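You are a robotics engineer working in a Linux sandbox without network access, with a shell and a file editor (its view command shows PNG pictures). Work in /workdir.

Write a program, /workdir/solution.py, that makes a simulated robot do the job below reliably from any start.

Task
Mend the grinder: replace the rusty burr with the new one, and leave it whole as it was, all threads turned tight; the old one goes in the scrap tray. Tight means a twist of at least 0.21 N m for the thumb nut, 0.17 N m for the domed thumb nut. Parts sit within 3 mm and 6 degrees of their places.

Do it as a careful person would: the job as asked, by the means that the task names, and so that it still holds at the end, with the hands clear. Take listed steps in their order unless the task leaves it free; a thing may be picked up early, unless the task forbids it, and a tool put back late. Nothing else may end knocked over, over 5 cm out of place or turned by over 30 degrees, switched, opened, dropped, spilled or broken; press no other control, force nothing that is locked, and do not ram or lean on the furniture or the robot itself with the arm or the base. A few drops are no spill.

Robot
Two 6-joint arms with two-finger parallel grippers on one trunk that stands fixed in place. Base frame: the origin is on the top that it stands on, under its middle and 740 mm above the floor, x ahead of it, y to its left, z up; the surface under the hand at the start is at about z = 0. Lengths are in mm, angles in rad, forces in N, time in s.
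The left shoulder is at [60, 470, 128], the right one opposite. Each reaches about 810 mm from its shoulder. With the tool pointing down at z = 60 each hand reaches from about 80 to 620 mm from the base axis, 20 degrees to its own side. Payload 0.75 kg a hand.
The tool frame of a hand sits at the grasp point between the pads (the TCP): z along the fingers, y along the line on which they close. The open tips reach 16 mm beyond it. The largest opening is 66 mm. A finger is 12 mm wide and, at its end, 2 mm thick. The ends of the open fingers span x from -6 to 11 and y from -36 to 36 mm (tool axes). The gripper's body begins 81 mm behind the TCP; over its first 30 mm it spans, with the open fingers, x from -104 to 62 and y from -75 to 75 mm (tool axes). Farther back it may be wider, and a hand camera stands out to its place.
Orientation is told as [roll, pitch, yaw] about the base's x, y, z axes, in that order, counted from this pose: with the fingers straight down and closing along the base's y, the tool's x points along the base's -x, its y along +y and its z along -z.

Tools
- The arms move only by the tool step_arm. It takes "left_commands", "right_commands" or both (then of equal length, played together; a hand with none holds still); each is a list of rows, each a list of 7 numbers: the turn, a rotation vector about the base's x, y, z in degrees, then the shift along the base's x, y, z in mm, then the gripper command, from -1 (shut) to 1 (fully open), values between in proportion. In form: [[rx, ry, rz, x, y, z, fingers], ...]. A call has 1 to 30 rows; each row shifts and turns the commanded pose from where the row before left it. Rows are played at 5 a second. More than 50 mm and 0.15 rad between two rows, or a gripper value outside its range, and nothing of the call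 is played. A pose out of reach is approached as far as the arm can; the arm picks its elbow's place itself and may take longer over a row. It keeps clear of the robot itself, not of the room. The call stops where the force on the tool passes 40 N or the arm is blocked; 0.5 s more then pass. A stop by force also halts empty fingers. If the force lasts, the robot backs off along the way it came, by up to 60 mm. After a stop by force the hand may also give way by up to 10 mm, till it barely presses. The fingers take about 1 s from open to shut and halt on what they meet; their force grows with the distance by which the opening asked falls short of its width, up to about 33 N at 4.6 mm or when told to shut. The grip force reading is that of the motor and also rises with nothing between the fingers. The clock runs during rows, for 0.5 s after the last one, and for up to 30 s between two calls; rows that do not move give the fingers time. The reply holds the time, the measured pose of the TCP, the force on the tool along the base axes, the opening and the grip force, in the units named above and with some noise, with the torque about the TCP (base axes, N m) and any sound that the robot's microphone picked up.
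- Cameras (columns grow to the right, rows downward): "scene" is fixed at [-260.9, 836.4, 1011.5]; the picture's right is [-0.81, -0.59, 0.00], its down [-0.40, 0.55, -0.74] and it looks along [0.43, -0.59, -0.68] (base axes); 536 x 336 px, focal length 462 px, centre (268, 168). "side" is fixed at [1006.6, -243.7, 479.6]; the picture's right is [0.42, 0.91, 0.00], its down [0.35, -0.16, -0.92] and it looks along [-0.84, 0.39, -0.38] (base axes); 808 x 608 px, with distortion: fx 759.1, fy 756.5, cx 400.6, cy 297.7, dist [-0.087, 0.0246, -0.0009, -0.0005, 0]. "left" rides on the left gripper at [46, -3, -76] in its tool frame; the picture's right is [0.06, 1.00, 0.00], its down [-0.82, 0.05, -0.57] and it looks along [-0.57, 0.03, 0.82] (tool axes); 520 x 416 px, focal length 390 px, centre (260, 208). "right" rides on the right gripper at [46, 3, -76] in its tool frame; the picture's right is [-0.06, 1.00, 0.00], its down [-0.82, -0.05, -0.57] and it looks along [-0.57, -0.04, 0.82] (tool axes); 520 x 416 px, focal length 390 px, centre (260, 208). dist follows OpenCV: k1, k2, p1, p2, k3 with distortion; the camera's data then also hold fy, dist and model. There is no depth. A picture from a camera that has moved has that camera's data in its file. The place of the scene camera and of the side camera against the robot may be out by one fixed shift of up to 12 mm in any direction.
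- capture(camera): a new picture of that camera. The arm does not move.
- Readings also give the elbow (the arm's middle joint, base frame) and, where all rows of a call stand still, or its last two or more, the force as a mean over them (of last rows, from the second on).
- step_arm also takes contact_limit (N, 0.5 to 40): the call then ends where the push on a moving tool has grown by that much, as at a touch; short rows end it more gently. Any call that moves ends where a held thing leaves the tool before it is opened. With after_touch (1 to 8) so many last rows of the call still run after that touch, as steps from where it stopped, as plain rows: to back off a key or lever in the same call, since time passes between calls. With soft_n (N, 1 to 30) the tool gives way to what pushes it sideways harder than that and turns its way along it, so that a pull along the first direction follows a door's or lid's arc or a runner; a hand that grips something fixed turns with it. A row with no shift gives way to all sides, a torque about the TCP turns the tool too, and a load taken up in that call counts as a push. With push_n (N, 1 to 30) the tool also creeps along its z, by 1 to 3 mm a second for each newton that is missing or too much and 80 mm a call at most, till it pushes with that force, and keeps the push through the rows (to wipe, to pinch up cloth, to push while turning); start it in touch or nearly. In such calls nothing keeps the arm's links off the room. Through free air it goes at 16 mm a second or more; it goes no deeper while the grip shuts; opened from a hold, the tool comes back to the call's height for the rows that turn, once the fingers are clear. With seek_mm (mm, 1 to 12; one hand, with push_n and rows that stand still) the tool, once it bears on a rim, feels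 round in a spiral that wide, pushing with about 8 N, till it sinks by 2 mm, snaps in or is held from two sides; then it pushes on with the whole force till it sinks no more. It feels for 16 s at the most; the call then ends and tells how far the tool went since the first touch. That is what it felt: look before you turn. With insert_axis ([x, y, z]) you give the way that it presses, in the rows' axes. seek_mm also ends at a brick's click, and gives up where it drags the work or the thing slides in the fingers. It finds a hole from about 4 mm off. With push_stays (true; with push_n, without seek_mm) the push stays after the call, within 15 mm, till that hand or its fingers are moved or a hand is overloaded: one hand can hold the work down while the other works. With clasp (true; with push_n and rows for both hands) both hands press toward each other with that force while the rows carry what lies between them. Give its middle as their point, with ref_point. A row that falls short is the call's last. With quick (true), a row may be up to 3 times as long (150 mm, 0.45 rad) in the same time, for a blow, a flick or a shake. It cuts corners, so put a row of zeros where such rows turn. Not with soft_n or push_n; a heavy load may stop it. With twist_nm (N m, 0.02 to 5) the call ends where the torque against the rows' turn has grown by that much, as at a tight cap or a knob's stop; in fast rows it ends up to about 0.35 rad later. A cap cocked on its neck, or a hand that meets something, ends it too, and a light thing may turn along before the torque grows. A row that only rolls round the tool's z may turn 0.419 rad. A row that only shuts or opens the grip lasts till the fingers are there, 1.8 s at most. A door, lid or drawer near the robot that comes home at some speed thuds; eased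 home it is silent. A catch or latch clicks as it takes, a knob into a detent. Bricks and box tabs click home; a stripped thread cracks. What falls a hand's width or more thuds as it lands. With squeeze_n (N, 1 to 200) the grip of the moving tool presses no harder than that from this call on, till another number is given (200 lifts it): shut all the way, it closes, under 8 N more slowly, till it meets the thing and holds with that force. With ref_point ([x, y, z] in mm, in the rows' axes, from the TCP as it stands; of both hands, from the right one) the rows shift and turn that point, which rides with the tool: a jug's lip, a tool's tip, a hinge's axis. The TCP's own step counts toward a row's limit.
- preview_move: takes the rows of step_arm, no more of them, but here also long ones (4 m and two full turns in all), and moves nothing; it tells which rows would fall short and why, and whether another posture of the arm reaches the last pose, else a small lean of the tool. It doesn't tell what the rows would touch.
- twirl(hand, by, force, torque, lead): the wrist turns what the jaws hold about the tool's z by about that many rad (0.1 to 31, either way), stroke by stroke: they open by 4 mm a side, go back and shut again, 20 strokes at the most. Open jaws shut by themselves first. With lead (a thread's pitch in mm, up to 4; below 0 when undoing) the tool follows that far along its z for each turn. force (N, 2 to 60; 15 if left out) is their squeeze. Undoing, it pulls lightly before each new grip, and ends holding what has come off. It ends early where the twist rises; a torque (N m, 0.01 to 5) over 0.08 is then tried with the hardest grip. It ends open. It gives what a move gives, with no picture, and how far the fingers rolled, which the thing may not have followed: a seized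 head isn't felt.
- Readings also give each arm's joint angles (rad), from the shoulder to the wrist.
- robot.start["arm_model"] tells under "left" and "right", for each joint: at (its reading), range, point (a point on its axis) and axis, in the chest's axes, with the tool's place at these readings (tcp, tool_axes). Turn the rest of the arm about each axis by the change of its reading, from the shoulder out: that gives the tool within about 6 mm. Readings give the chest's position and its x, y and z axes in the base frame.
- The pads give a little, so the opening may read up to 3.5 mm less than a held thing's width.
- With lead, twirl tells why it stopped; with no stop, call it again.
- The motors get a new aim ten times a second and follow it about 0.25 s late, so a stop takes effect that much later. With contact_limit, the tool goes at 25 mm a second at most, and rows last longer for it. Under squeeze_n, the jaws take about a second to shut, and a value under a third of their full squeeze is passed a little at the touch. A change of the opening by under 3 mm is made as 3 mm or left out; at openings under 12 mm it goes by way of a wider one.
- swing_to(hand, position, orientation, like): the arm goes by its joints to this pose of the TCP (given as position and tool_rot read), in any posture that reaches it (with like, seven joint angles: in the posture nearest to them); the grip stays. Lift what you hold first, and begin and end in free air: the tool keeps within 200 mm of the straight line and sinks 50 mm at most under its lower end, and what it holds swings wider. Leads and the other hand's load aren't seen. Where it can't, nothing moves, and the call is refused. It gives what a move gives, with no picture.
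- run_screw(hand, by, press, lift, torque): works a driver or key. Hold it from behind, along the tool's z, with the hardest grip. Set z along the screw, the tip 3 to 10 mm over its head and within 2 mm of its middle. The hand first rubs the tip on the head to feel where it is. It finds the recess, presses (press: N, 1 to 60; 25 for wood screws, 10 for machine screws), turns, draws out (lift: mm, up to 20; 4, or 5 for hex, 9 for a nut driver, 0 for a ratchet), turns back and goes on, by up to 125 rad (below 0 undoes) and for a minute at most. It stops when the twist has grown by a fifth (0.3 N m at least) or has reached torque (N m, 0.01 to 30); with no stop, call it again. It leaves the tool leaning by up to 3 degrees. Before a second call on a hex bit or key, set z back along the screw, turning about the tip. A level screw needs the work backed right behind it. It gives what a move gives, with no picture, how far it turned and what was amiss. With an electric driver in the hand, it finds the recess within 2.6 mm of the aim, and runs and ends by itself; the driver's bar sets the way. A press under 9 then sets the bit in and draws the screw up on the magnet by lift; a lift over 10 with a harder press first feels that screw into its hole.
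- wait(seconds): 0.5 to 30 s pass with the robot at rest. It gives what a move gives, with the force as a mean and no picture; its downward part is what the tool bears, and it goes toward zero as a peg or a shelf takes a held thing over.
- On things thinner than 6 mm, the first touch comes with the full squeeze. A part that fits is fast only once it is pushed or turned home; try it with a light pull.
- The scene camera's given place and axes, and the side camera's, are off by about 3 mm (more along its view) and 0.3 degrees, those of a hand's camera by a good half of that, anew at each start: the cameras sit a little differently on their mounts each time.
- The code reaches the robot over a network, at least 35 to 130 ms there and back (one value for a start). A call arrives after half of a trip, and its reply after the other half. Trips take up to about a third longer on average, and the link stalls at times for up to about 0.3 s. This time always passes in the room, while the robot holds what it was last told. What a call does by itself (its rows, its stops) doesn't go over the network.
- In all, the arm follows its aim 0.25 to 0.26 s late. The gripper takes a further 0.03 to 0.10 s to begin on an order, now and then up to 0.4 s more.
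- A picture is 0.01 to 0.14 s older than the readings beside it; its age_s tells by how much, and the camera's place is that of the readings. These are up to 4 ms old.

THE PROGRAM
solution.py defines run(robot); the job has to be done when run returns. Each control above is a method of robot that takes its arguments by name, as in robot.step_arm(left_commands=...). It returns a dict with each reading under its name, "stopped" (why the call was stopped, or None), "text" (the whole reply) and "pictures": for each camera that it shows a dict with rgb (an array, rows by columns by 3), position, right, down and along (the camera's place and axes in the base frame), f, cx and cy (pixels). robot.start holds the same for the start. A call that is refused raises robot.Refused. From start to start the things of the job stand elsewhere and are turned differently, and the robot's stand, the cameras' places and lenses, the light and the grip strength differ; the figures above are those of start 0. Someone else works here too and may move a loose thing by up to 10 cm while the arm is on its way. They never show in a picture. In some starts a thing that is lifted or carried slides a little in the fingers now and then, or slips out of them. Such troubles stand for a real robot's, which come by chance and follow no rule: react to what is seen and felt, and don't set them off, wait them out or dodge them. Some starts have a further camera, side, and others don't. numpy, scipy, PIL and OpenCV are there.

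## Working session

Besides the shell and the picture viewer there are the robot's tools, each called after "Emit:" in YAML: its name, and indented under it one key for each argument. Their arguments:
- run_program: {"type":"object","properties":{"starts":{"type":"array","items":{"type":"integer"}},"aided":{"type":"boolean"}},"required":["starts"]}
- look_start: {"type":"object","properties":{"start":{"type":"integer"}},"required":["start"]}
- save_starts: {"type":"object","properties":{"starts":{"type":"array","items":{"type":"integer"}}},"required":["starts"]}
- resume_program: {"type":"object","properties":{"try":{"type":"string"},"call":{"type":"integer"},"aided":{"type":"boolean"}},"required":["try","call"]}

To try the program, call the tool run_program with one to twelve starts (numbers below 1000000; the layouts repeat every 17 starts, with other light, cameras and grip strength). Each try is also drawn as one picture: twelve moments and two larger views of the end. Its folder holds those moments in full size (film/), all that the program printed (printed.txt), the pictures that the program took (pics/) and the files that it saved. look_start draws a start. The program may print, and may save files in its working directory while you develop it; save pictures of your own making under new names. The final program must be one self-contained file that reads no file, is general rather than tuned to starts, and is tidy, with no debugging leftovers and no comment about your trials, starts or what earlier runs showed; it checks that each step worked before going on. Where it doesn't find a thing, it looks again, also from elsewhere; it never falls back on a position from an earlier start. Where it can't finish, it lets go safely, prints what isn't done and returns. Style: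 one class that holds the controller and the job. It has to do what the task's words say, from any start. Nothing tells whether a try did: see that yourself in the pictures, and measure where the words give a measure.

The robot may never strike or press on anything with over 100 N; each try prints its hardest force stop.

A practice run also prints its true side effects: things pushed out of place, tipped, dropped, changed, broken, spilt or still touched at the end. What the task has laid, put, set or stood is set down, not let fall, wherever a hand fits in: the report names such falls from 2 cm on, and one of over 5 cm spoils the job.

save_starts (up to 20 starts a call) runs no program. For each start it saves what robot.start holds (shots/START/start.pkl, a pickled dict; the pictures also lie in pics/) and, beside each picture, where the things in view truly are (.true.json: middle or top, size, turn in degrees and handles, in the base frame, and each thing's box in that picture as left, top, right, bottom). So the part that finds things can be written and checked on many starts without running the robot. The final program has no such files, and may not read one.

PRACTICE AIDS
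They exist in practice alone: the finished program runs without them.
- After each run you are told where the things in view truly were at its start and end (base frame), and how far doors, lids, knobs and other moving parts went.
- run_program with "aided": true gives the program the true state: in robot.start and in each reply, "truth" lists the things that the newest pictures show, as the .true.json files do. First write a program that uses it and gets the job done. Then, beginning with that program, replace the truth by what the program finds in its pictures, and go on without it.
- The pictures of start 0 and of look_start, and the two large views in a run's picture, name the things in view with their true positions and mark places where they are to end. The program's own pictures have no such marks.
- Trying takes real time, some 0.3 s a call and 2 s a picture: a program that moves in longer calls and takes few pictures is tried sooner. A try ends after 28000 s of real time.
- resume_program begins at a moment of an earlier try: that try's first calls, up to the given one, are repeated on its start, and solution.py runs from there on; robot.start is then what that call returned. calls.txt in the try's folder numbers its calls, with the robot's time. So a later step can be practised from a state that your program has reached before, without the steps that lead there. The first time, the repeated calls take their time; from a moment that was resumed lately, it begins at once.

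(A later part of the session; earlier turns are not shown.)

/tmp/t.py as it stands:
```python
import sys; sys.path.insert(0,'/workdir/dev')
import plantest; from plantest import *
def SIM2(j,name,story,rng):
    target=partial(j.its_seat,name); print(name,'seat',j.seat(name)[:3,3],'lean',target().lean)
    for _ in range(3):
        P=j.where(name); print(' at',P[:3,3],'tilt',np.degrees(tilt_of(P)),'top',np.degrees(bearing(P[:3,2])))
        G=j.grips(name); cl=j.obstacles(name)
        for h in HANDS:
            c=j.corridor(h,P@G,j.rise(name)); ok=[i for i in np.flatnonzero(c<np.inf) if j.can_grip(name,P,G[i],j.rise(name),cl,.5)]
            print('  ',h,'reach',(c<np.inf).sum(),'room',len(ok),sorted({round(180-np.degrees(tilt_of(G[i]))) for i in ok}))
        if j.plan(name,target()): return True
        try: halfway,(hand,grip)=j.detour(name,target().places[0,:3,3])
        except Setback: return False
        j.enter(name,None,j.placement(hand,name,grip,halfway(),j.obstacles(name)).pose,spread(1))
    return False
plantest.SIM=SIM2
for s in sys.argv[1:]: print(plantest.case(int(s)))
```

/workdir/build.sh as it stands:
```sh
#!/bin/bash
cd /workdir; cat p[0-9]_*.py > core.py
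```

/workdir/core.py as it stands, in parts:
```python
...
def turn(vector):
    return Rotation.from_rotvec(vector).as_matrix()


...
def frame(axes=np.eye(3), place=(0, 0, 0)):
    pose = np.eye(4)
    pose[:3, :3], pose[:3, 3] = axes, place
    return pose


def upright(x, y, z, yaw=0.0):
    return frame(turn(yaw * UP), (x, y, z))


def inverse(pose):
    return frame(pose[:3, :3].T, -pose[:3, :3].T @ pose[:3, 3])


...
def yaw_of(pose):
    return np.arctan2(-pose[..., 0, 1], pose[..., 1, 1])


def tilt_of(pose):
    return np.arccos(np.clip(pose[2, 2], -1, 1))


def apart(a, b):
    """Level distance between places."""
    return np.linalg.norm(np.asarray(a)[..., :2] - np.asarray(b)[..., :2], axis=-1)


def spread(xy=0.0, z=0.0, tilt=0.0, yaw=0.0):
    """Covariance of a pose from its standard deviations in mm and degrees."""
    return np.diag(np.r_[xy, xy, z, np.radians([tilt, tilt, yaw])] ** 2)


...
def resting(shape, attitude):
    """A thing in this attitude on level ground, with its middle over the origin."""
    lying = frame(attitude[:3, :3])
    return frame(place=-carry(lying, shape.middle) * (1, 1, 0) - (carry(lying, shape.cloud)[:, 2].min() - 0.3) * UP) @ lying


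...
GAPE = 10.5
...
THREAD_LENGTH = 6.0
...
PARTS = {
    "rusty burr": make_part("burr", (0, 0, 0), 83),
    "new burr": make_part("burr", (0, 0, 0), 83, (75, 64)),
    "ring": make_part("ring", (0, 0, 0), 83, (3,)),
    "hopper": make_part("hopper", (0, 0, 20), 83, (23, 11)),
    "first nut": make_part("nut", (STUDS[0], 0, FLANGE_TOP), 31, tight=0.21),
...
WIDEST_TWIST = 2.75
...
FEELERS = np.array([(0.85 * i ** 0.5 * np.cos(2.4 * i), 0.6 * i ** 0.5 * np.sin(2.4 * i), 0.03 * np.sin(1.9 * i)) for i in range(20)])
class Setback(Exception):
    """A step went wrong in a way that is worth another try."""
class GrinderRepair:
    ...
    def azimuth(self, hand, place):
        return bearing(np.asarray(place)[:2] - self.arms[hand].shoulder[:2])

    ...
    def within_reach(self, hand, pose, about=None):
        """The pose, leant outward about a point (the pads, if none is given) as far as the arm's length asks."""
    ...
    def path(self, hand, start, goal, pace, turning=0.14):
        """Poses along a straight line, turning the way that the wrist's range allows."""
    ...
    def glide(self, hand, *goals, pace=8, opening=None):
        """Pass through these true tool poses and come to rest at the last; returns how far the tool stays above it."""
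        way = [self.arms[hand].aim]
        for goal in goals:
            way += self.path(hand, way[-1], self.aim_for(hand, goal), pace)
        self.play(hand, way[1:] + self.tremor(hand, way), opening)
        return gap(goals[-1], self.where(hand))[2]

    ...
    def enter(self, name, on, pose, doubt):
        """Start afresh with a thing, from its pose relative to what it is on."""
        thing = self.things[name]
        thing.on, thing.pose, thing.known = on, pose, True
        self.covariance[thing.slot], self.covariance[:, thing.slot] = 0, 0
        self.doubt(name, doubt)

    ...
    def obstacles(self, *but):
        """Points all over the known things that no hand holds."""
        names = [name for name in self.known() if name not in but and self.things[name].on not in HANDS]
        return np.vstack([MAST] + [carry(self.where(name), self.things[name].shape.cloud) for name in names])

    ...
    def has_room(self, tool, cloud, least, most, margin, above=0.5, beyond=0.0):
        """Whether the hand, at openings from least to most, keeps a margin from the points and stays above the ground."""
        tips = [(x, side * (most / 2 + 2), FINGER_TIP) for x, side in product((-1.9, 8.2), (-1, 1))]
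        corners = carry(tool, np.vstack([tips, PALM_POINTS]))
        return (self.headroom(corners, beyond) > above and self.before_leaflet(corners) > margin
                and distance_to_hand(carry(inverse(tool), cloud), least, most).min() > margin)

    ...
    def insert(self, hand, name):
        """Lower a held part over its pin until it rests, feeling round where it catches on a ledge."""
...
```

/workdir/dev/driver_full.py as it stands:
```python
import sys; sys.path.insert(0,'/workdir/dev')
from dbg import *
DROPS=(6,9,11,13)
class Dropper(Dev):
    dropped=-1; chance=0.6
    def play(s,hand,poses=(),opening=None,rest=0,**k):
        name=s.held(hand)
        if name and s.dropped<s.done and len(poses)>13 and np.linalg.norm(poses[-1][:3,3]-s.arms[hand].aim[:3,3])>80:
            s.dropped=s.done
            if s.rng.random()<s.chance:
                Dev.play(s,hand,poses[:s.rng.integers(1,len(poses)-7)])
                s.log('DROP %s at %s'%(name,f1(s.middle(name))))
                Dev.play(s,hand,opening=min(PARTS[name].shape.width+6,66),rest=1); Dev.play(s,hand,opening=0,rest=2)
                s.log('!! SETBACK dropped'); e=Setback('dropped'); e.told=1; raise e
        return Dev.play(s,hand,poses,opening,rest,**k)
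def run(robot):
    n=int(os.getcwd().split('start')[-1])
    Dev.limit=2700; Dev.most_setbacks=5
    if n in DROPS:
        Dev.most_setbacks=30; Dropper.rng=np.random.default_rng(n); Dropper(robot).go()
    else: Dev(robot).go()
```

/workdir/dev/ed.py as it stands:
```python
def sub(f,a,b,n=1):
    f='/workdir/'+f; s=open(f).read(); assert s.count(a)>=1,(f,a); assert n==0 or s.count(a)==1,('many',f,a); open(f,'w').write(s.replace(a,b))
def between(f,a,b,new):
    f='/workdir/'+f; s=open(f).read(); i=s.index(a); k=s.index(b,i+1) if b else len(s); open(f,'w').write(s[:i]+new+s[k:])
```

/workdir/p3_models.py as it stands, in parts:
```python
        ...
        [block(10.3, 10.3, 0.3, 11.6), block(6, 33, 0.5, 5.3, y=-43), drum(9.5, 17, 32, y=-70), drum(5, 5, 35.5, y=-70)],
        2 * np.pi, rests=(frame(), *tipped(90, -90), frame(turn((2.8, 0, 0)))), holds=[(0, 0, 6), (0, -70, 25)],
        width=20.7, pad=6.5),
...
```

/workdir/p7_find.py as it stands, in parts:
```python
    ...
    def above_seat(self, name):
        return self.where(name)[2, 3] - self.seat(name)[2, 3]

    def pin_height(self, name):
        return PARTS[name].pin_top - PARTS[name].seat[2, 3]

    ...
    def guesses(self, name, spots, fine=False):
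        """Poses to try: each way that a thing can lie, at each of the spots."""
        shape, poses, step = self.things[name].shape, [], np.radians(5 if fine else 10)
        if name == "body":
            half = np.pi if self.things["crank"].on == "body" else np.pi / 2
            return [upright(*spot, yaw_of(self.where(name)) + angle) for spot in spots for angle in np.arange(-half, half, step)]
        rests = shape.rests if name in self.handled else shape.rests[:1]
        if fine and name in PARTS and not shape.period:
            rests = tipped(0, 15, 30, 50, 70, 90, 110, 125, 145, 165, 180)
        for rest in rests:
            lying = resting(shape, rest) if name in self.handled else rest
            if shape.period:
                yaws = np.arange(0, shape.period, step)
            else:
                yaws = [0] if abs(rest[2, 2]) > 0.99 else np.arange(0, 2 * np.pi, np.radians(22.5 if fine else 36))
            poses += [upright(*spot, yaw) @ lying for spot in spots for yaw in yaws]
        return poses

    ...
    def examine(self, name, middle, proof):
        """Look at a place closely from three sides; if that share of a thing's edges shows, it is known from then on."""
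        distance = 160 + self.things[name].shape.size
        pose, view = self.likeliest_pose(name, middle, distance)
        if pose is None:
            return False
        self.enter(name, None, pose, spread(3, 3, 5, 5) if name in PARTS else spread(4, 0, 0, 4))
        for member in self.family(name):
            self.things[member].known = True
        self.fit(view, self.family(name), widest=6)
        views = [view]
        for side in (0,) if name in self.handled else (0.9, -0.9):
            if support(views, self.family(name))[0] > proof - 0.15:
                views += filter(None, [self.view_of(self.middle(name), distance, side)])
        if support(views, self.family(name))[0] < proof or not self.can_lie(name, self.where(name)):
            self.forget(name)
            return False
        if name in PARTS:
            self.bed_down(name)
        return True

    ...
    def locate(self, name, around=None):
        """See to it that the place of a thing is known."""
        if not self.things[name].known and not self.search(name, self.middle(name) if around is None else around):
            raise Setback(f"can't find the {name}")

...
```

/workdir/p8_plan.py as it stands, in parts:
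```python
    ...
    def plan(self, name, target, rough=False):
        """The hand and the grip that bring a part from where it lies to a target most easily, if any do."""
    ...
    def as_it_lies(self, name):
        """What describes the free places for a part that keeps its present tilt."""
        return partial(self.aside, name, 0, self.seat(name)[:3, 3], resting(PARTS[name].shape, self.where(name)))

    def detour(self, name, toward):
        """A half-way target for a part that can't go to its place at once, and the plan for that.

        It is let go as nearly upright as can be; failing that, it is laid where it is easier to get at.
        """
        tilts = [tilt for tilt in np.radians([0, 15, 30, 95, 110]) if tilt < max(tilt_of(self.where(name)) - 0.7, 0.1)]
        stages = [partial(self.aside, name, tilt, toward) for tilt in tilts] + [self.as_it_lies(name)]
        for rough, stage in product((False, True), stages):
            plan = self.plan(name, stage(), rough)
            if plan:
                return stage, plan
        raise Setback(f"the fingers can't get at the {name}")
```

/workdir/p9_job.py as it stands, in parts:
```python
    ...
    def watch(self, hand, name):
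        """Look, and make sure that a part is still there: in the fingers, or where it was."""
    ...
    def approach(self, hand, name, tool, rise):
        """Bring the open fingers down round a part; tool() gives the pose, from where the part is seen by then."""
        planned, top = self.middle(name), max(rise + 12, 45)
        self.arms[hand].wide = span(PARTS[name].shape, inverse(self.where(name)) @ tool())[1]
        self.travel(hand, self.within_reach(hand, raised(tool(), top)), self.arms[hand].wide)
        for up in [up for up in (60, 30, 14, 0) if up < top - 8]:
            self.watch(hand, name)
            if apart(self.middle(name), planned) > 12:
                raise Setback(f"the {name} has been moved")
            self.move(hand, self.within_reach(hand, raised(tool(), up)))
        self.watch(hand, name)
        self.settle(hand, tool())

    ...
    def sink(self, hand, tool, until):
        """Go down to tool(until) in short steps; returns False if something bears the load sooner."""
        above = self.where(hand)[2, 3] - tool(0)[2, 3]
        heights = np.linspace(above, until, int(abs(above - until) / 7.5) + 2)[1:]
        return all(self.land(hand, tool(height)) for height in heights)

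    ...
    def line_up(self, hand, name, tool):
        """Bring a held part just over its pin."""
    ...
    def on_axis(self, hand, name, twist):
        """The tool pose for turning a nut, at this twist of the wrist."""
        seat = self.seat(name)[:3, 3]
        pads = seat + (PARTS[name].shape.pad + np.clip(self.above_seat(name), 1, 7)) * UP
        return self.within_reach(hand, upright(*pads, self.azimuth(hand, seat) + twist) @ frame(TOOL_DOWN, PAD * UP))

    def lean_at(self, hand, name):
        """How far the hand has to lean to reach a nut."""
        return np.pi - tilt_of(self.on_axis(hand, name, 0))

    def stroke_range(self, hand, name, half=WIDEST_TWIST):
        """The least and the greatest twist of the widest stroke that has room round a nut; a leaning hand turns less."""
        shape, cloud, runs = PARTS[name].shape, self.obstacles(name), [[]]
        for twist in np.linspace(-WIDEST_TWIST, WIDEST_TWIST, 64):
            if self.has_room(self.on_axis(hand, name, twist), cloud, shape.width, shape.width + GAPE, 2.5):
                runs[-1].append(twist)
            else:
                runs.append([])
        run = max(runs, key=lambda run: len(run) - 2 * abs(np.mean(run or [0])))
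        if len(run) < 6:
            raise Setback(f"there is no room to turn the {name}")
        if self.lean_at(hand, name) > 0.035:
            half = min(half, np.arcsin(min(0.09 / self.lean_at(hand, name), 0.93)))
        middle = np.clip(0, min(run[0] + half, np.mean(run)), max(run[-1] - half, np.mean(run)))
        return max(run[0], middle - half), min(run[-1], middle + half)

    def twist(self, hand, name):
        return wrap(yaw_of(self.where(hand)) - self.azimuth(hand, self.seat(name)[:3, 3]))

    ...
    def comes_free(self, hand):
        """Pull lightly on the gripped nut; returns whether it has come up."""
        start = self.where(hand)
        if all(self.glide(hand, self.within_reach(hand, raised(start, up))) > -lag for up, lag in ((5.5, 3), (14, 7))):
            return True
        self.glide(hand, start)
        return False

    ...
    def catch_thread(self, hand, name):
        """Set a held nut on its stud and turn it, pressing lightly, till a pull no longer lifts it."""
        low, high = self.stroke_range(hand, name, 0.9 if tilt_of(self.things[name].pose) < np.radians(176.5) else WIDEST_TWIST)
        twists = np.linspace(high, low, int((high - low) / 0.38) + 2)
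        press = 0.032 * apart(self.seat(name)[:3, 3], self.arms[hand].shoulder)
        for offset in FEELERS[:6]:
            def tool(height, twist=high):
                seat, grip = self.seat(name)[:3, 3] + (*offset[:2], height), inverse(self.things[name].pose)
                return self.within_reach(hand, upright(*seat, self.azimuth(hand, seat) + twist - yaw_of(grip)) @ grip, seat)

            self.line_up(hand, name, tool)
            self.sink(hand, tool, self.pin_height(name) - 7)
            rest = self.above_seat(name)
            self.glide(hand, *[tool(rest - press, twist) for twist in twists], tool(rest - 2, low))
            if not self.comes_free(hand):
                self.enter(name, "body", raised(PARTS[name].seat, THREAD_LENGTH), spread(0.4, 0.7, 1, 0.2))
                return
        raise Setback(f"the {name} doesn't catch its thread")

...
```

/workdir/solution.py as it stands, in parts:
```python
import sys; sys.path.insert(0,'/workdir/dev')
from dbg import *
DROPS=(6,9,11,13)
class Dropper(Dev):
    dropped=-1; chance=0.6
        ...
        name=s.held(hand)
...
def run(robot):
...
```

```bash
cd /workdir && ./build.sh && cat dev/fake.py && timeout 300 python3 /tmp/t.py 109
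```

```text
# kinematic stand-in, to shake down planning and the flow of the job
import sys,json; sys.path.insert(0,'/workdir/dev')
from dbg import *
class Rf(Exception): pass
class Robot:
    Refused=Rf
    def __init__(s,n): s.start=pickle.load(open('/workdir/shots/%d/start.pkl'%n,'rb'))
    def swing_to(s,**k): return dict(s.j.reply)
    def step_arm(s,**k):
        j=s.j; h=[h for h in HANDS if h+'_commands' in k][0]; rows=np.array(k[h+'_commands']); r=dict(j.reply); r.pop('pictures',0)
        assert len(rows)<=30 and np.linalg.norm(rows[:,3:6],axis=1).max()<=50, ('row',np.linalg.norm(rows[:,3:6],axis=1).max())
        aim=j.arms[h].aim; r['stopped']=None; name=j.focus; z0=j.reading(h)[2,3]; y0=yaw_of(j.reading(h))
        q=np.array(r[h+'_joint angles'])[JOINTS]; W=np.repeat([1,200.],3)
        for i,row in enumerate(rows):
            t=np.radians(row[:3]); roll=np.linalg.norm(np.cross(t,aim[:3,2]))<1e-3
            assert np.linalg.norm(t)<=(0.419 if roll else 0.15),('turn',t)
            aim=nudged(aim,np.r_[row[3:6],t]); p=nudged(aim,(SAG@j.arm_axes(h,aim[:3,3]).T).ravel())
            if i>=len(rows)-7 and i<len(rows)-1 and len(rows)>7: continue
            for _ in range(3):
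                now,J=j.forward(h,q); J=J*W[:,None]; q=q+np.linalg.solve(J.T@J+25*np.eye(6),J.T@(gap(now,p)*W))
            if np.linalg.norm(gap(j.forward(h,q)[0],p)[:3])>8: j.log('IK MISS %s'%f1(gap(j.forward(h,q)[0],p)))
            cloud=j.obstacles(name); d=distance_to_hand(carry(inverse(p),cloud),r[h+'_grip_width'],r[h+'_grip_width']).min()
            if d<0: j.log('HIT %.1f %s'%(d,f1(p[:3,3])))
            if j.held(h) and not j.on_pin(name):
                pp=p@j.things[name].pose; d=distance_to(j.things[name].shape.solids,carry(inverse(pp),cloud)).min()
                if d<0 and apart(pp[:3,3],j.seat(name)[:3,3])>2: j.log('HIT load %.1f %s'%(d,f1(p[:3,3])))
        a=np.zeros(7); a[JOINTS]=q; r[h+'_joint angles']=a; j.reply=r
        r[h+'_position']=p[:3,3].copy(); r[h+'_tool_rot']=Rotation.from_matrix(p[:3,:3]@TOOL_DOWN.T).as_euler('xyz')
        r[h+'_grip_width']=(rows[-1,6]+1)*33 or PARTS[name].shape.width; r['clock']+=len(rows)*.2+.7; r[h+'_force']=[0,0,4]; r[h+'_wrist_torque']=[0,0,0]; r['text']=''
        nut=name in PARTS and PARTS[name].tight and rows[-1,6]==-1
        if j.held(h):
            pts=carry(j.where(name),j.things[name].shape.cloud); z=pts[:,2].min()
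            if nut and j.done>7 and apart(j.where(name)[:3,3],j.seat(name)[:3,3])<3 and z0+j.above_seat(name)-p[2,3]<6.5: pen=6-j.above_seat(name)
            elif j.on_pin(name): pen=max((6 if nut else 0)-j.above_seat(name),0)
            else: pen=max(12+4*j.in_tray(name)-z,0)
            r[h+'_position']=p[:3,3]+pen*UP
        elif nut and j.done<7 and j.above_seat(name)<5.9: r[h+'_position'][2]=z0
        elif nut and j.done>7 and j.above_seat(name)<.2:
            r[h+'_wrist_torque']=[0,0,.4]
            if 'twist_nm' in k: r['stopped']='torque'
        return r
class Fake(Dev):
    def look(s,hand,*w): s.looks+=1; return Record(hits={})
    def find_fingers(s,h): pass
    def survey(s):
        tr={t['name']:t for t in s.truth}
        g=tr['spice grinder body']; b=tr['grey work board']; t=tr['scrap tray']; n=tr['new burr']
        s.enter('body',None,upright(*g['centre'][:2],LID_TOP,np.radians(g['yaw'])),spread())
        s.enter('board',None,upright(*b['centre'][:2],BOARD_TOP,np.radians(b['yaw'])),spread())
        s.enter('tray',None,upright(*t['centre'][:2],BOARD_TOP,np.radians(t['yaw'])),spread())
        R=frame(turn((0,-np.radians(n['tilt']),0)))
        s.enter('new burr',None,frame(place=n['centre'])@R@frame(place=(0,0,-13)),spread())
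        for n in ('rusty burr',*ABOVE_THE_BURR): s.enter(n,'body',PARTS[n].seat,spread())
        s.keep_off=[carry(s.where('new burr'),SHAPES['peg'].cloud)]
        for spot,d,side in ((s.middle('hopper'),260,0),(s.middle('new burr'),200,.9),(s.middle('tray'),250,-.9)): assert s.view_of(spot,d,side)
    def search(s,name,around,*a,**k):
        s.things[name].known=True; p=s.where(name)
        s.things[name].pose=upright(*p[:2,3],12,yaw_of(p)); return True
for n in map(int,sys.argv[1:]):
    d='/tmp/fake/%d'%n; os.makedirs(d,exist_ok=True); os.chdir(d)
    r=Robot(n); j=Fake(r); r.j=j; j.looks=0; j.most_setbacks=3; j.truth={t['name']:t for f in glob.glob('/workdir/shots/%d/pics/*.true.json'%n) for t in (lambda a:a if isinstance(a,list) else a['things'])(json.load(open(f)))}.values()
    print('---',n); j.go(); print('looks',j.looks,'hits',open('log.txt').read().count('HIT'),'ik',open('log.txt').read().count('IK MISS'))
crank seat [321.76 -41.13 154.  ] lean 0.46
 at [ 306.34 -139.65   70.87] tilt 160.42818263663057 top 125.62175651177175
   left reach 5 room 0 []
   right reach 46 room 7 [145, 150, 155, 160]
 at [ 432.01 -195.09   70.87] tilt 160.42818263663057 top 95.62175651177171
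   left reach 0 room 0 []
   right reach 46 room 43 [110, 115, 120, 125, 130, 135, 140, 145, 150, 155, 160, 165, 170, 175, 180]
 at [ 432.01 -195.09   70.87] tilt 160.42818263663057 top 95.62175651177171
   left reach 0 room 0 []
   right reach 46 room 43 [110, 115, 120, 125, 130, 135, 140, 145, 150, 155, 160, 165, 170, 175, 180]
(False, ' 109 018_start10 crank      near t160 at[321.8 -161.3 12.0] gap  4 leaf152  9.9s BAD ')
```

```bash
cd /workdir && cat > /tmp/e7.py <<'E'
import sys,re; sys.path.insert(0,'/workdir/dev')
from ed import *
sub('p3_models.py',"frame(turn((2.8, 0, 0)))","frame(turn((-2.85, 0, 0)))")
between('p8_plan.py',"        stages = [partial(self.aside, name, tilt, toward)","            plan = self.plan(name, stage(), rough)",'''        stages = [partial(self.aside, name, tilt, toward) for tilt in tilts]
        for stage, rough in [*product(stages, {False, name == "crank"}), *product([self.as_it_lies(name)], (False, True))]:
''')
sub('p8_plan.py','''{False, name == "crank"}''','''(False, True) if name == "crank" else [False]''')
E
python3 /tmp/e7.py && ./build.sh && (timeout 400 python3 dev/fake.py 1 7 12 15 > /tmp/f1.out 2>&1 & timeout 400 python3 dev/fake.py 3 8 16 > /tmp/f2.out 2>&1;  timeout 100 python3 dev/plantest.py 0 109 76 12 16; wait; cat /tmp/f1.out /tmp/f2.out; grep -h "HIT\|IK MISS" /tmp/fake/{1,3,7,8,12,15,16}/log.txt | sort -k3 -n | awk 'NR%8==1' | head -20; grep "stroke_range =" /tmp/fake/{1,3}/log.txt)
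```

```text
4 4
 109 018_start10 crank      home t  0 at[420.2 -304.7 12.0] gap 26 leaf 57  0.0s OK  
  76 017_start14 crank      near t163 at[429.3 90.4 12.0] gap  4 leaf 44 32.3s OK  ROUGH l l20>t163 ROUGH l l40>t95 ROUGH l l40>t0
  12 018_start4  crank      near t 90 at[269.1 214.0 12.0] gap  6 leaf205  5.5s OK  ROUGH l l40>t0
  16 018_start10 crank      home t 90 at[423.3 -316.3 12.0] gap 26 leaf 47  4.3s OK  ROUGH r l40>t0
--- 1
The grinder is mended.
END steps 18 clock 1629 calls 690 pics 0 wall 31 cpu 31
looks 296 hits 31 ik 0
--- 7
The grinder is mended.
END steps 18 clock 1461 calls 576 pics 0 wall 18 cpu 49
looks 253 hits 21 ik 0
--- 12
The grinder is mended.
END steps 18 clock 1508 calls 589 pics 0 wall 22 cpu 67
looks 250 hits 5 ik 0
--- 15
The grinder is mended.
END steps 18 clock 1512 calls 582 pics 0 wall 27 cpu 92
looks 247 hits 0 ik 0
--- 3
The grinder is mended.
END steps 18 clock 1553 calls 625 pics 0 wall 22 cpu 23
looks 269 hits 52 ik 0
--- 8
The grinder is mended.
END steps 18 clock 1531 calls 587 pics 0 wall 18 cpu 41
looks 248 hits 5 ik 0
--- 16
The grinder is mended.
END steps 18 clock 1513 calls 573 pics 0 wall 19 cpu 60
looks 244 hits 5 ik 0
1144.7  HIT -3.5 [383.0 14.4 126.6]
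 734.4  HIT -1.6 [314.3 24.3 102.2]
 730.3  HIT -1.5 [317.7 46.5 102.4]
 747.4  HIT -1.5 [368.1 71.9 102.4]
1421.8  HIT -1.4 [395.2 36.2 176.6]
1164.9  HIT -1.1 [407.4 -28.8 127.5]
1164.9  HIT -0.9 [404.6 -28.8 127.5]
1164.9  HIT -0.8 [405.5 -29.3 127.5]
1164.9  HIT -0.7 [406.8 -29.2 127.5]
1144.7  HIT -0.4 [381.2 14.6 126.6]
 747.4  HIT -0.3 [368.1 71.9 105.1]
1323.0  HIT -0.2 [354.0 105.0 177.4]
1329.7  HIT -0.2 [354.0 105.0 177.4]
1144.7  HIT -0.1 [381.4 14.7 126.6]
1413.4  HIT -0.1 [366.0 74.0 176.4]
/tmp/fake/1/log.txt:  26.5  < stroke_range = (-0.83,0.83)
/tmp/fake/1/log.txt: 235.7  < stroke_range = (-1.18,1.21)
/tmp/fake/1/log.txt: 370.2  < stroke_range = (-1.53,0.39)
/tmp/fake/1/log.txt: 946.0  < stroke_range = (-1.53,0.39)
/tmp/fake/1/log.txt: 976.8  < stroke_range = (-2.75,1.35)
/tmp/fake/1/log.txt:1130.9  < stroke_range = (-0.31,1.49)
/tmp/fake/1/log.txt:1177.8  < stroke_range = (-1.19,1.19)
/tmp/fake/1/log.txt:1388.0  < stroke_range = (-0.90,0.90)
/tmp/fake/1/log.txt:1434.7  < stroke_range = (-0.70,0.70)
/tmp/fake/3/log.txt:  25.7  < stroke_range = (-2.75,2.75)
/tmp/fake/3/log.txt: 188.5  < stroke_range = (-1.09,0.39)
/tmp/fake/3/log.txt: 347.9  < stroke_range = (-1.44,0.48)
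/tmp/fake/3/log.txt: 911.4  < stroke_range = (-1.44,0.48)
/tmp/fake/3/log.txt: 942.2  < stroke_range = (-2.75,2.75)
/tmp/fake/3/log.txt:1084.3  < stroke_range = (-1.27,0.39)
/tmp/fake/3/log.txt:1157.6  < stroke_range = (-1.27,0.48)
/tmp/fake/3/log.txt:1383.1  < stroke_range = (-2.75,2.75)
/tmp/fake/3/log.txt:1426.3  < stroke_range = (-2.75,2.75)
```

```bash
cd /workdir && cat > /tmp/e8.py <<'E'
import sys,re; sys.path.insert(0,'/workdir/dev')
from ed import *
f='p7_find.py'
sub(f,"lying = resting(shape, rest) if name in self.handled else rest","lying = resting(shape, rest)")
sub(f,"        self.enter(name, None, pose, spread(3, 3, 5, 5) if name in PARTS else spread(4, 0, 0, 4))\n","""        doubt = spread(4, 5, 9, 6) if name in PARTS else spread(4, 0, 0, 4)
        self.enter(name, None, pose, doubt / 4 if name in self.handled else doubt)
""")
f='p9_job.py'
sub(f,'''                self.watch(hand, name)

    def set_down(''','''                self.watch(hand, name)
        self.locate(name)

    def set_down(''')
between(f,"    def stroke_range(","    def twist(",'''    def stroke_range(self, hand, name, tool=None, half=WIDEST_TWIST):
        """The least and the greatest twist of the widest stroke that has room round a nut; a leaning hand turns less."""
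        width, cloud, runs = PARTS[name].shape.width, self.obstacles(name), [[]]
        for twist in np.linspace(-WIDEST_TWIST, WIDEST_TWIST, 64):
            if self.has_room(tool(twist) if tool else self.on_axis(hand, name, twist), cloud, width, width + GAPE, 2.5):
                runs[-1].append(twist)
            else:
                runs.append([])
        run = max(runs, key=lambda run: len(run) - 2 * abs(np.mean(run or [0])))
        if len(run) < 6:
            raise Setback(f"there is no room to turn the {name}")
        if self.lean_at(hand, name) > 0.035:
            half = min(half, np.arcsin(min(0.09 / self.lean_at(hand, name), 0.93)))
        middle = np.clip(0, min(run[0] + half, np.mean(run)), max(run[-1] - half, np.mean(run)))
        return max(run[0], middle - half), min(run[-1], middle + half)

''')
between(f,"        low, high = self.stroke_range(hand, name, 0.9","            if not self.comes_free(hand):\n                self.enter(",'''        offset, leaning = FEELERS[0], tilt_of(self.things[name].pose) < np.radians(176.5)

        def tool(height, twist):
            seat, grip = self.seat(name)[:3, 3] + (*offset[:2], height), inverse(self.things[name].pose)
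            return self.within_reach(hand, upright(*seat, self.azimuth(hand, seat) + twist - yaw_of(grip)) @ grip, seat)

        low, high = self.stroke_range(hand, name, partial(tool, THREAD_LENGTH), 0.9 if leaning else WIDEST_TWIST)
        twists = np.linspace(high, low, int((high - low) / 0.38) + 2)
        press = 0.032 * apart(self.seat(name)[:3, 3], self.arms[hand].shoulder)
        for offset in FEELERS[:7]:
            self.line_up(hand, name, partial(tool, twist=high))
            self.sink(hand, partial(tool, twist=high), self.pin_height(name) - 7)
            rest = self.above_seat(name)
            self.glide(hand, *[tool(rest - press, twist) for twist in twists], tool(rest - 2, low))
''')
E
python3 /tmp/e8.py && ./build.sh && (timeout 400 python3 dev/fake.py 1 4 > /tmp/f1.out 2>&1 & timeout 400 python3 dev/fake.py 3 2 > /tmp/f2.out 2>&1; wait; cat /tmp/f1.out /tmp/f2.out; grep -h "HIT\|IK MISS" /tmp/fake/{1,3,4,2}/log.txt | sort -k3 -n | head -8; for n in 1 3 4 2; do grep "stroke_range =\|plan.*nut" /tmp/fake/$n/log.txt | sed 's/.*= //; s/.*s: //' | tr '\n' ' '; echo; done); (N="dome|new burr|crank" timeout 300 python3 dev/exam.py '018_start[269]' '018_start11' 2>&1 | cut -c1-190 | grep -v "False new False.*| \(1v\|2v\|3v -\|3v [0-9]/\|$\)")
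```

```text
--- 1
The grinder is mended.
END steps 18 clock 1628 calls 689 pics 0 wall 31 cpu 31
looks 296 hits 16 ik 0
--- 4
The grinder is mended.
END steps 18 clock 1493 calls 567 pics 0 wall 25 cpu 56
looks 247 hits 66 ik 0
--- 3
The grinder is mended.
END steps 18 clock 1535 calls 615 pics 0 wall 22 cpu 22
looks 266 hits 83 ik 0
--- 2
The grinder is mended.
END steps 18 clock 1469 calls 594 pics 0 wall 18 cpu 40
looks 257 hits 21 ik 0
1127.7  HIT -4.2 [383.1 14.4 126.6]
1127.7  HIT -3.7 [380.0 13.6 126.6]
1127.7  HIT -2.4 [382.9 14.5 126.6]
1127.7  HIT -2.0 [380.2 13.8 126.6]
1127.7  HIT -2.0 [382.2 14.7 126.6]
1127.7  HIT -1.8 [380.8 14.4 126.6]
 750.2  HIT -1.7 [344.6 101.5 102.4]
 750.2  HIT -1.7 [344.6 101.5 102.4]
(-0.83,0.83) (-1.18,1.21) (-1.53,0.39) left yaw -60 lean 0 (-2.75,1.35) (-2.75,1.35) right yaw 60 lean 10 (-0.90,0.90) (-1.19,1.19) left yaw -60 lean 10 (-0.90,0.90) (-0.70,0.70) 
(-2.75,2.75) (-1.09,0.39) (-1.44,0.48) left yaw -60 lean 0 (-2.75,2.75) (-2.75,2.75) left yaw -75 lean 10 (-1.18,0.48) (-1.27,0.48) left yaw -60 lean 0 (-2.75,2.75) (-2.75,2.75) 
(-2.75,2.75) (-1.09,1.30) (-1.44,0.48) left yaw -60 lean 0 (-2.75,2.75) (-2.75,2.75) right yaw 75 lean 10 (-0.90,0.90) (-1.19,1.19) left yaw -75 lean 0 (-2.75,2.75) (-2.75,2.75) 
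(-2.75,2.75) (-2.14,-0.39) (-2.49,-0.57) left yaw -60 lean 0 (-2.75,0.39) (-2.75,0.39) left yaw -30 lean 0 (-2.31,2.75) (-2.31,2.75) left yaw -60 lean 0 (-2.75,2.75) (-2.75,2.75) 
29
018_start2   new burr   #144+5 old True  new True   5.0s true d4 z25 t0 | 3v 123/0.82 e4 t1; 3v 22/0.55 e7 t15; 3v -1/0.45 e7 t21;  => e[-2.5 -3.0 -0.0] t0
018_start2   new burr   #155+5 old True  new True   5.0s true d4 z25 t0 | 3v 127/0.83 e4 t1; 3v 25/0.55 e8 t15; 3v 3/0.46 e8 t24;  => e[-2.5 -3.3 -0.0] t0
018_start6   domed nut  #38+5 old False new True   5.5s true d6 z23 t0 | 3v 17/0.63 e7 t4; 3v 9/0.56 e8 t21; 3v 9/0.57 e8 t34;  => e[-2.4 5.5 -0.6] t0
018_start6   domed nut  #66+4 old False new False  4.7s true d277 z23 t0 | 3v 10/0.53 e276 t92; 3v 7/0.53 e275 t111; 3v 6/0.49 e293 t92; 
018_start6   domed nut  #97+3 old False new False  3.7s true d599 z23 t0 | 3v 10/0.50 e593 t86; 3v -9/0.40 e591 t165; 3v -18/0.21 e578 t69; 
018_start6   domed nut  #104+5 old True  new True   5.4s true d7 z23 t0 | 3v 18/0.63 e8 t4; 3v 9/0.52 e4 t93; 3v 8/0.58 e8 t30;  => e[4.6 5.6 -0.6] t0
018_start6   crank      #115+5 old False new False 10.5s true d174 z30 t0 | 3v 43/0.60 e197 t89; 3v 42/0.60 e174 t102; 3v 20/0.52 e197 t88; 
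018_start6   crank      #130+4 old False new False 12.7s true d197 z30 t0 | 3v 10/0.53 e165 t95; 3v 9/0.63 e171 t103; 3v -5/0.38 e167 t100; 
018_start6   crank      #135+5 old True  new True   6.7s true d5 z30 t0 | 3v 166/0.84 e6 t2; 3v 11/0.50 e21 t6; 3v 7/0.48 e9 t154;  => e[3.5 3.3 -0.1] t0
018_start6   new burr   #246+5 old True  new True   5.7s true d6 z25 t0 | 3v 145/0.90 e6 t0; 3v 33/0.59 e4 t13; 3v 22/0.57 e9 t14;  => e[6.1 2.3 -0.1] t0
018_start6   crank      #413+5 old False new False  8.7s true d73 z30 t0 | 3v 16/0.54 e74 t3; 3v 15/0.51 e74 t1; 3v 11/0.52 e71 t5; 
018_start6   crank      #418+5 old True  new True   7.4s true d6 z30 t0 | 3v 165/0.82 e7 t2; 3v 13/0.50 e15 t159; 3v 8/0.49 e12 t147;  => e[6.4 0.8 -0.1] t0
018_start9   crank      #45+5 old True  new True   7.6s true d5 z24 t80 | 3v 108/0.73 e8 t82; 3v 27/0.57 e18 t100; 3v 14/0.49 e12 t101;  => e[-5.5 -6.4 2.3] t82
018_start9   new burr   #145+5 old True  new True   5.3s true d7 z28 t10 | 3v 116/0.93 e4 t10; 3v 53/0.68 e7 t17; 3v 36/0.62 e8 t34;  => e[-2.5 -3.6 0.3] t10
018_start11  domed nut  #35+5 old True  new True   7.2s true d3 z24 t125 | 3v 112/0.91 e5 t124; 3v 36/0.72 e5 t3; 3v 33/0.61 e4 t86;  => e[5.3 -2.4 3.1] t123
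```

```bash
cd /workdir && grep -n -B14 -A6 "HIT -4.2" /tmp/fake/1/log.txt | cut -c1-150; grep -h "HIT" /tmp/fake/{3,4}/log.txt | awk '{print $1}' | sort -n | uniq -c | tr '\n' ' '
```

```text
      2 733.4       1 735.9       1 736.8       3 747.4       1 749.9       1 750.8      17 916.2      13 922.9      17 930.8      13 937.5      18 1127.7      18 1346.4      14 1353.1      16 1389.3      14 1396.0 
```

```bash
cd /workdir && grep -n "^1127.7" -B8 -A3 /tmp/fake/1/log.txt | cut -c1-150 | head -40; grep -n "^ 916.2\|^ 930.8" -B3 -A1 /tmp/fake/{3,4}/log.txt | cut -c1-150 | awk 'NR<8||NR%5==0' | head -20
```

```text
/tmp/fake/3/log.txt-595- 925.8    . l8 [349.4 135.8 149.5] y108 l0 F[0.0 0.0 4.0] T0.00 w26.3  miss[0.0 0.0 0.0][0.0 0.0 -0.0]
/tmp/fake/3/log.txt-596- 925.8  > sink(left, _, 0.00)
/tmp/fake/3/log.txt-597- 928.3   . l9 [349.4 135.8 144.0] y108 l0 F[0.0 0.0 4.0] T0.00 w26.3  miss[0.0 0.0 0.2][0.0 0.0 -0.0]
/tmp/fake/3/log.txt:598: 930.8   . l9 [349.4 135.8 144.0] y108 l0 F[0.0 0.0 4.0] T0.00 w26.3  miss[0.0 0.0 6.0][0.0 0.0 -0.0]
/tmp/fake/3/log.txt:599: 930.8  < sink = False
/tmp/fake/3/log.txt:600: 930.8  HIT -0.4 [349.4 135.8 129.7]
/tmp/fake/3/log.txt:601: 930.8  HIT -0.6 [349.4 135.8 129.7]
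/tmp/fake/3/log.txt:604: 930.8  HIT -0.6 [349.4 135.8 129.7]
/tmp/fake/3/log.txt:609: 930.8  HIT -0.5 [349.4 135.8 129.7]
/tmp/fake/3/log.txt:614: 930.8  HIT -0.6 [349.4 135.8 129.7]
/tmp/fake/4/log.txt-566- 911.2    . l8 [350.5 116.1 149.5] y107 l0 F[0.0 0.0 4.0] T0.00 w26.3  miss[0.0 0.0 0.0][-0.0 0.0 -0.0]
/tmp/fake/4/log.txt:571: 916.2  HIT -0.4 [350.5 116.1 129.2]
/tmp/fake/4/log.txt:576: 916.2  HIT -0.3 [350.5 116.1 129.2]
/tmp/fake/4/log.txt:581: 916.2  HIT -0.3 [350.5 116.1 129.2]
/tmp/fake/4/log.txt:586: 916.2  HIT -0.4 [350.5 116.1 129.2]
```

```bash
cd /workdir && ./build.sh && mkdir -p old/v7 && cp p*.py old/v7/ && sed -i 's/^DROPS=.*/DROPS=(23,26,28,30)/; s/Dev.limit=2700/Dev.limit=2800/' dev/driver_full.py && cp dev/driver_full.py solution.py && df -h /workdir | tail -1
```

```text
/dev/vda        252G   15G   67G  18% /
```

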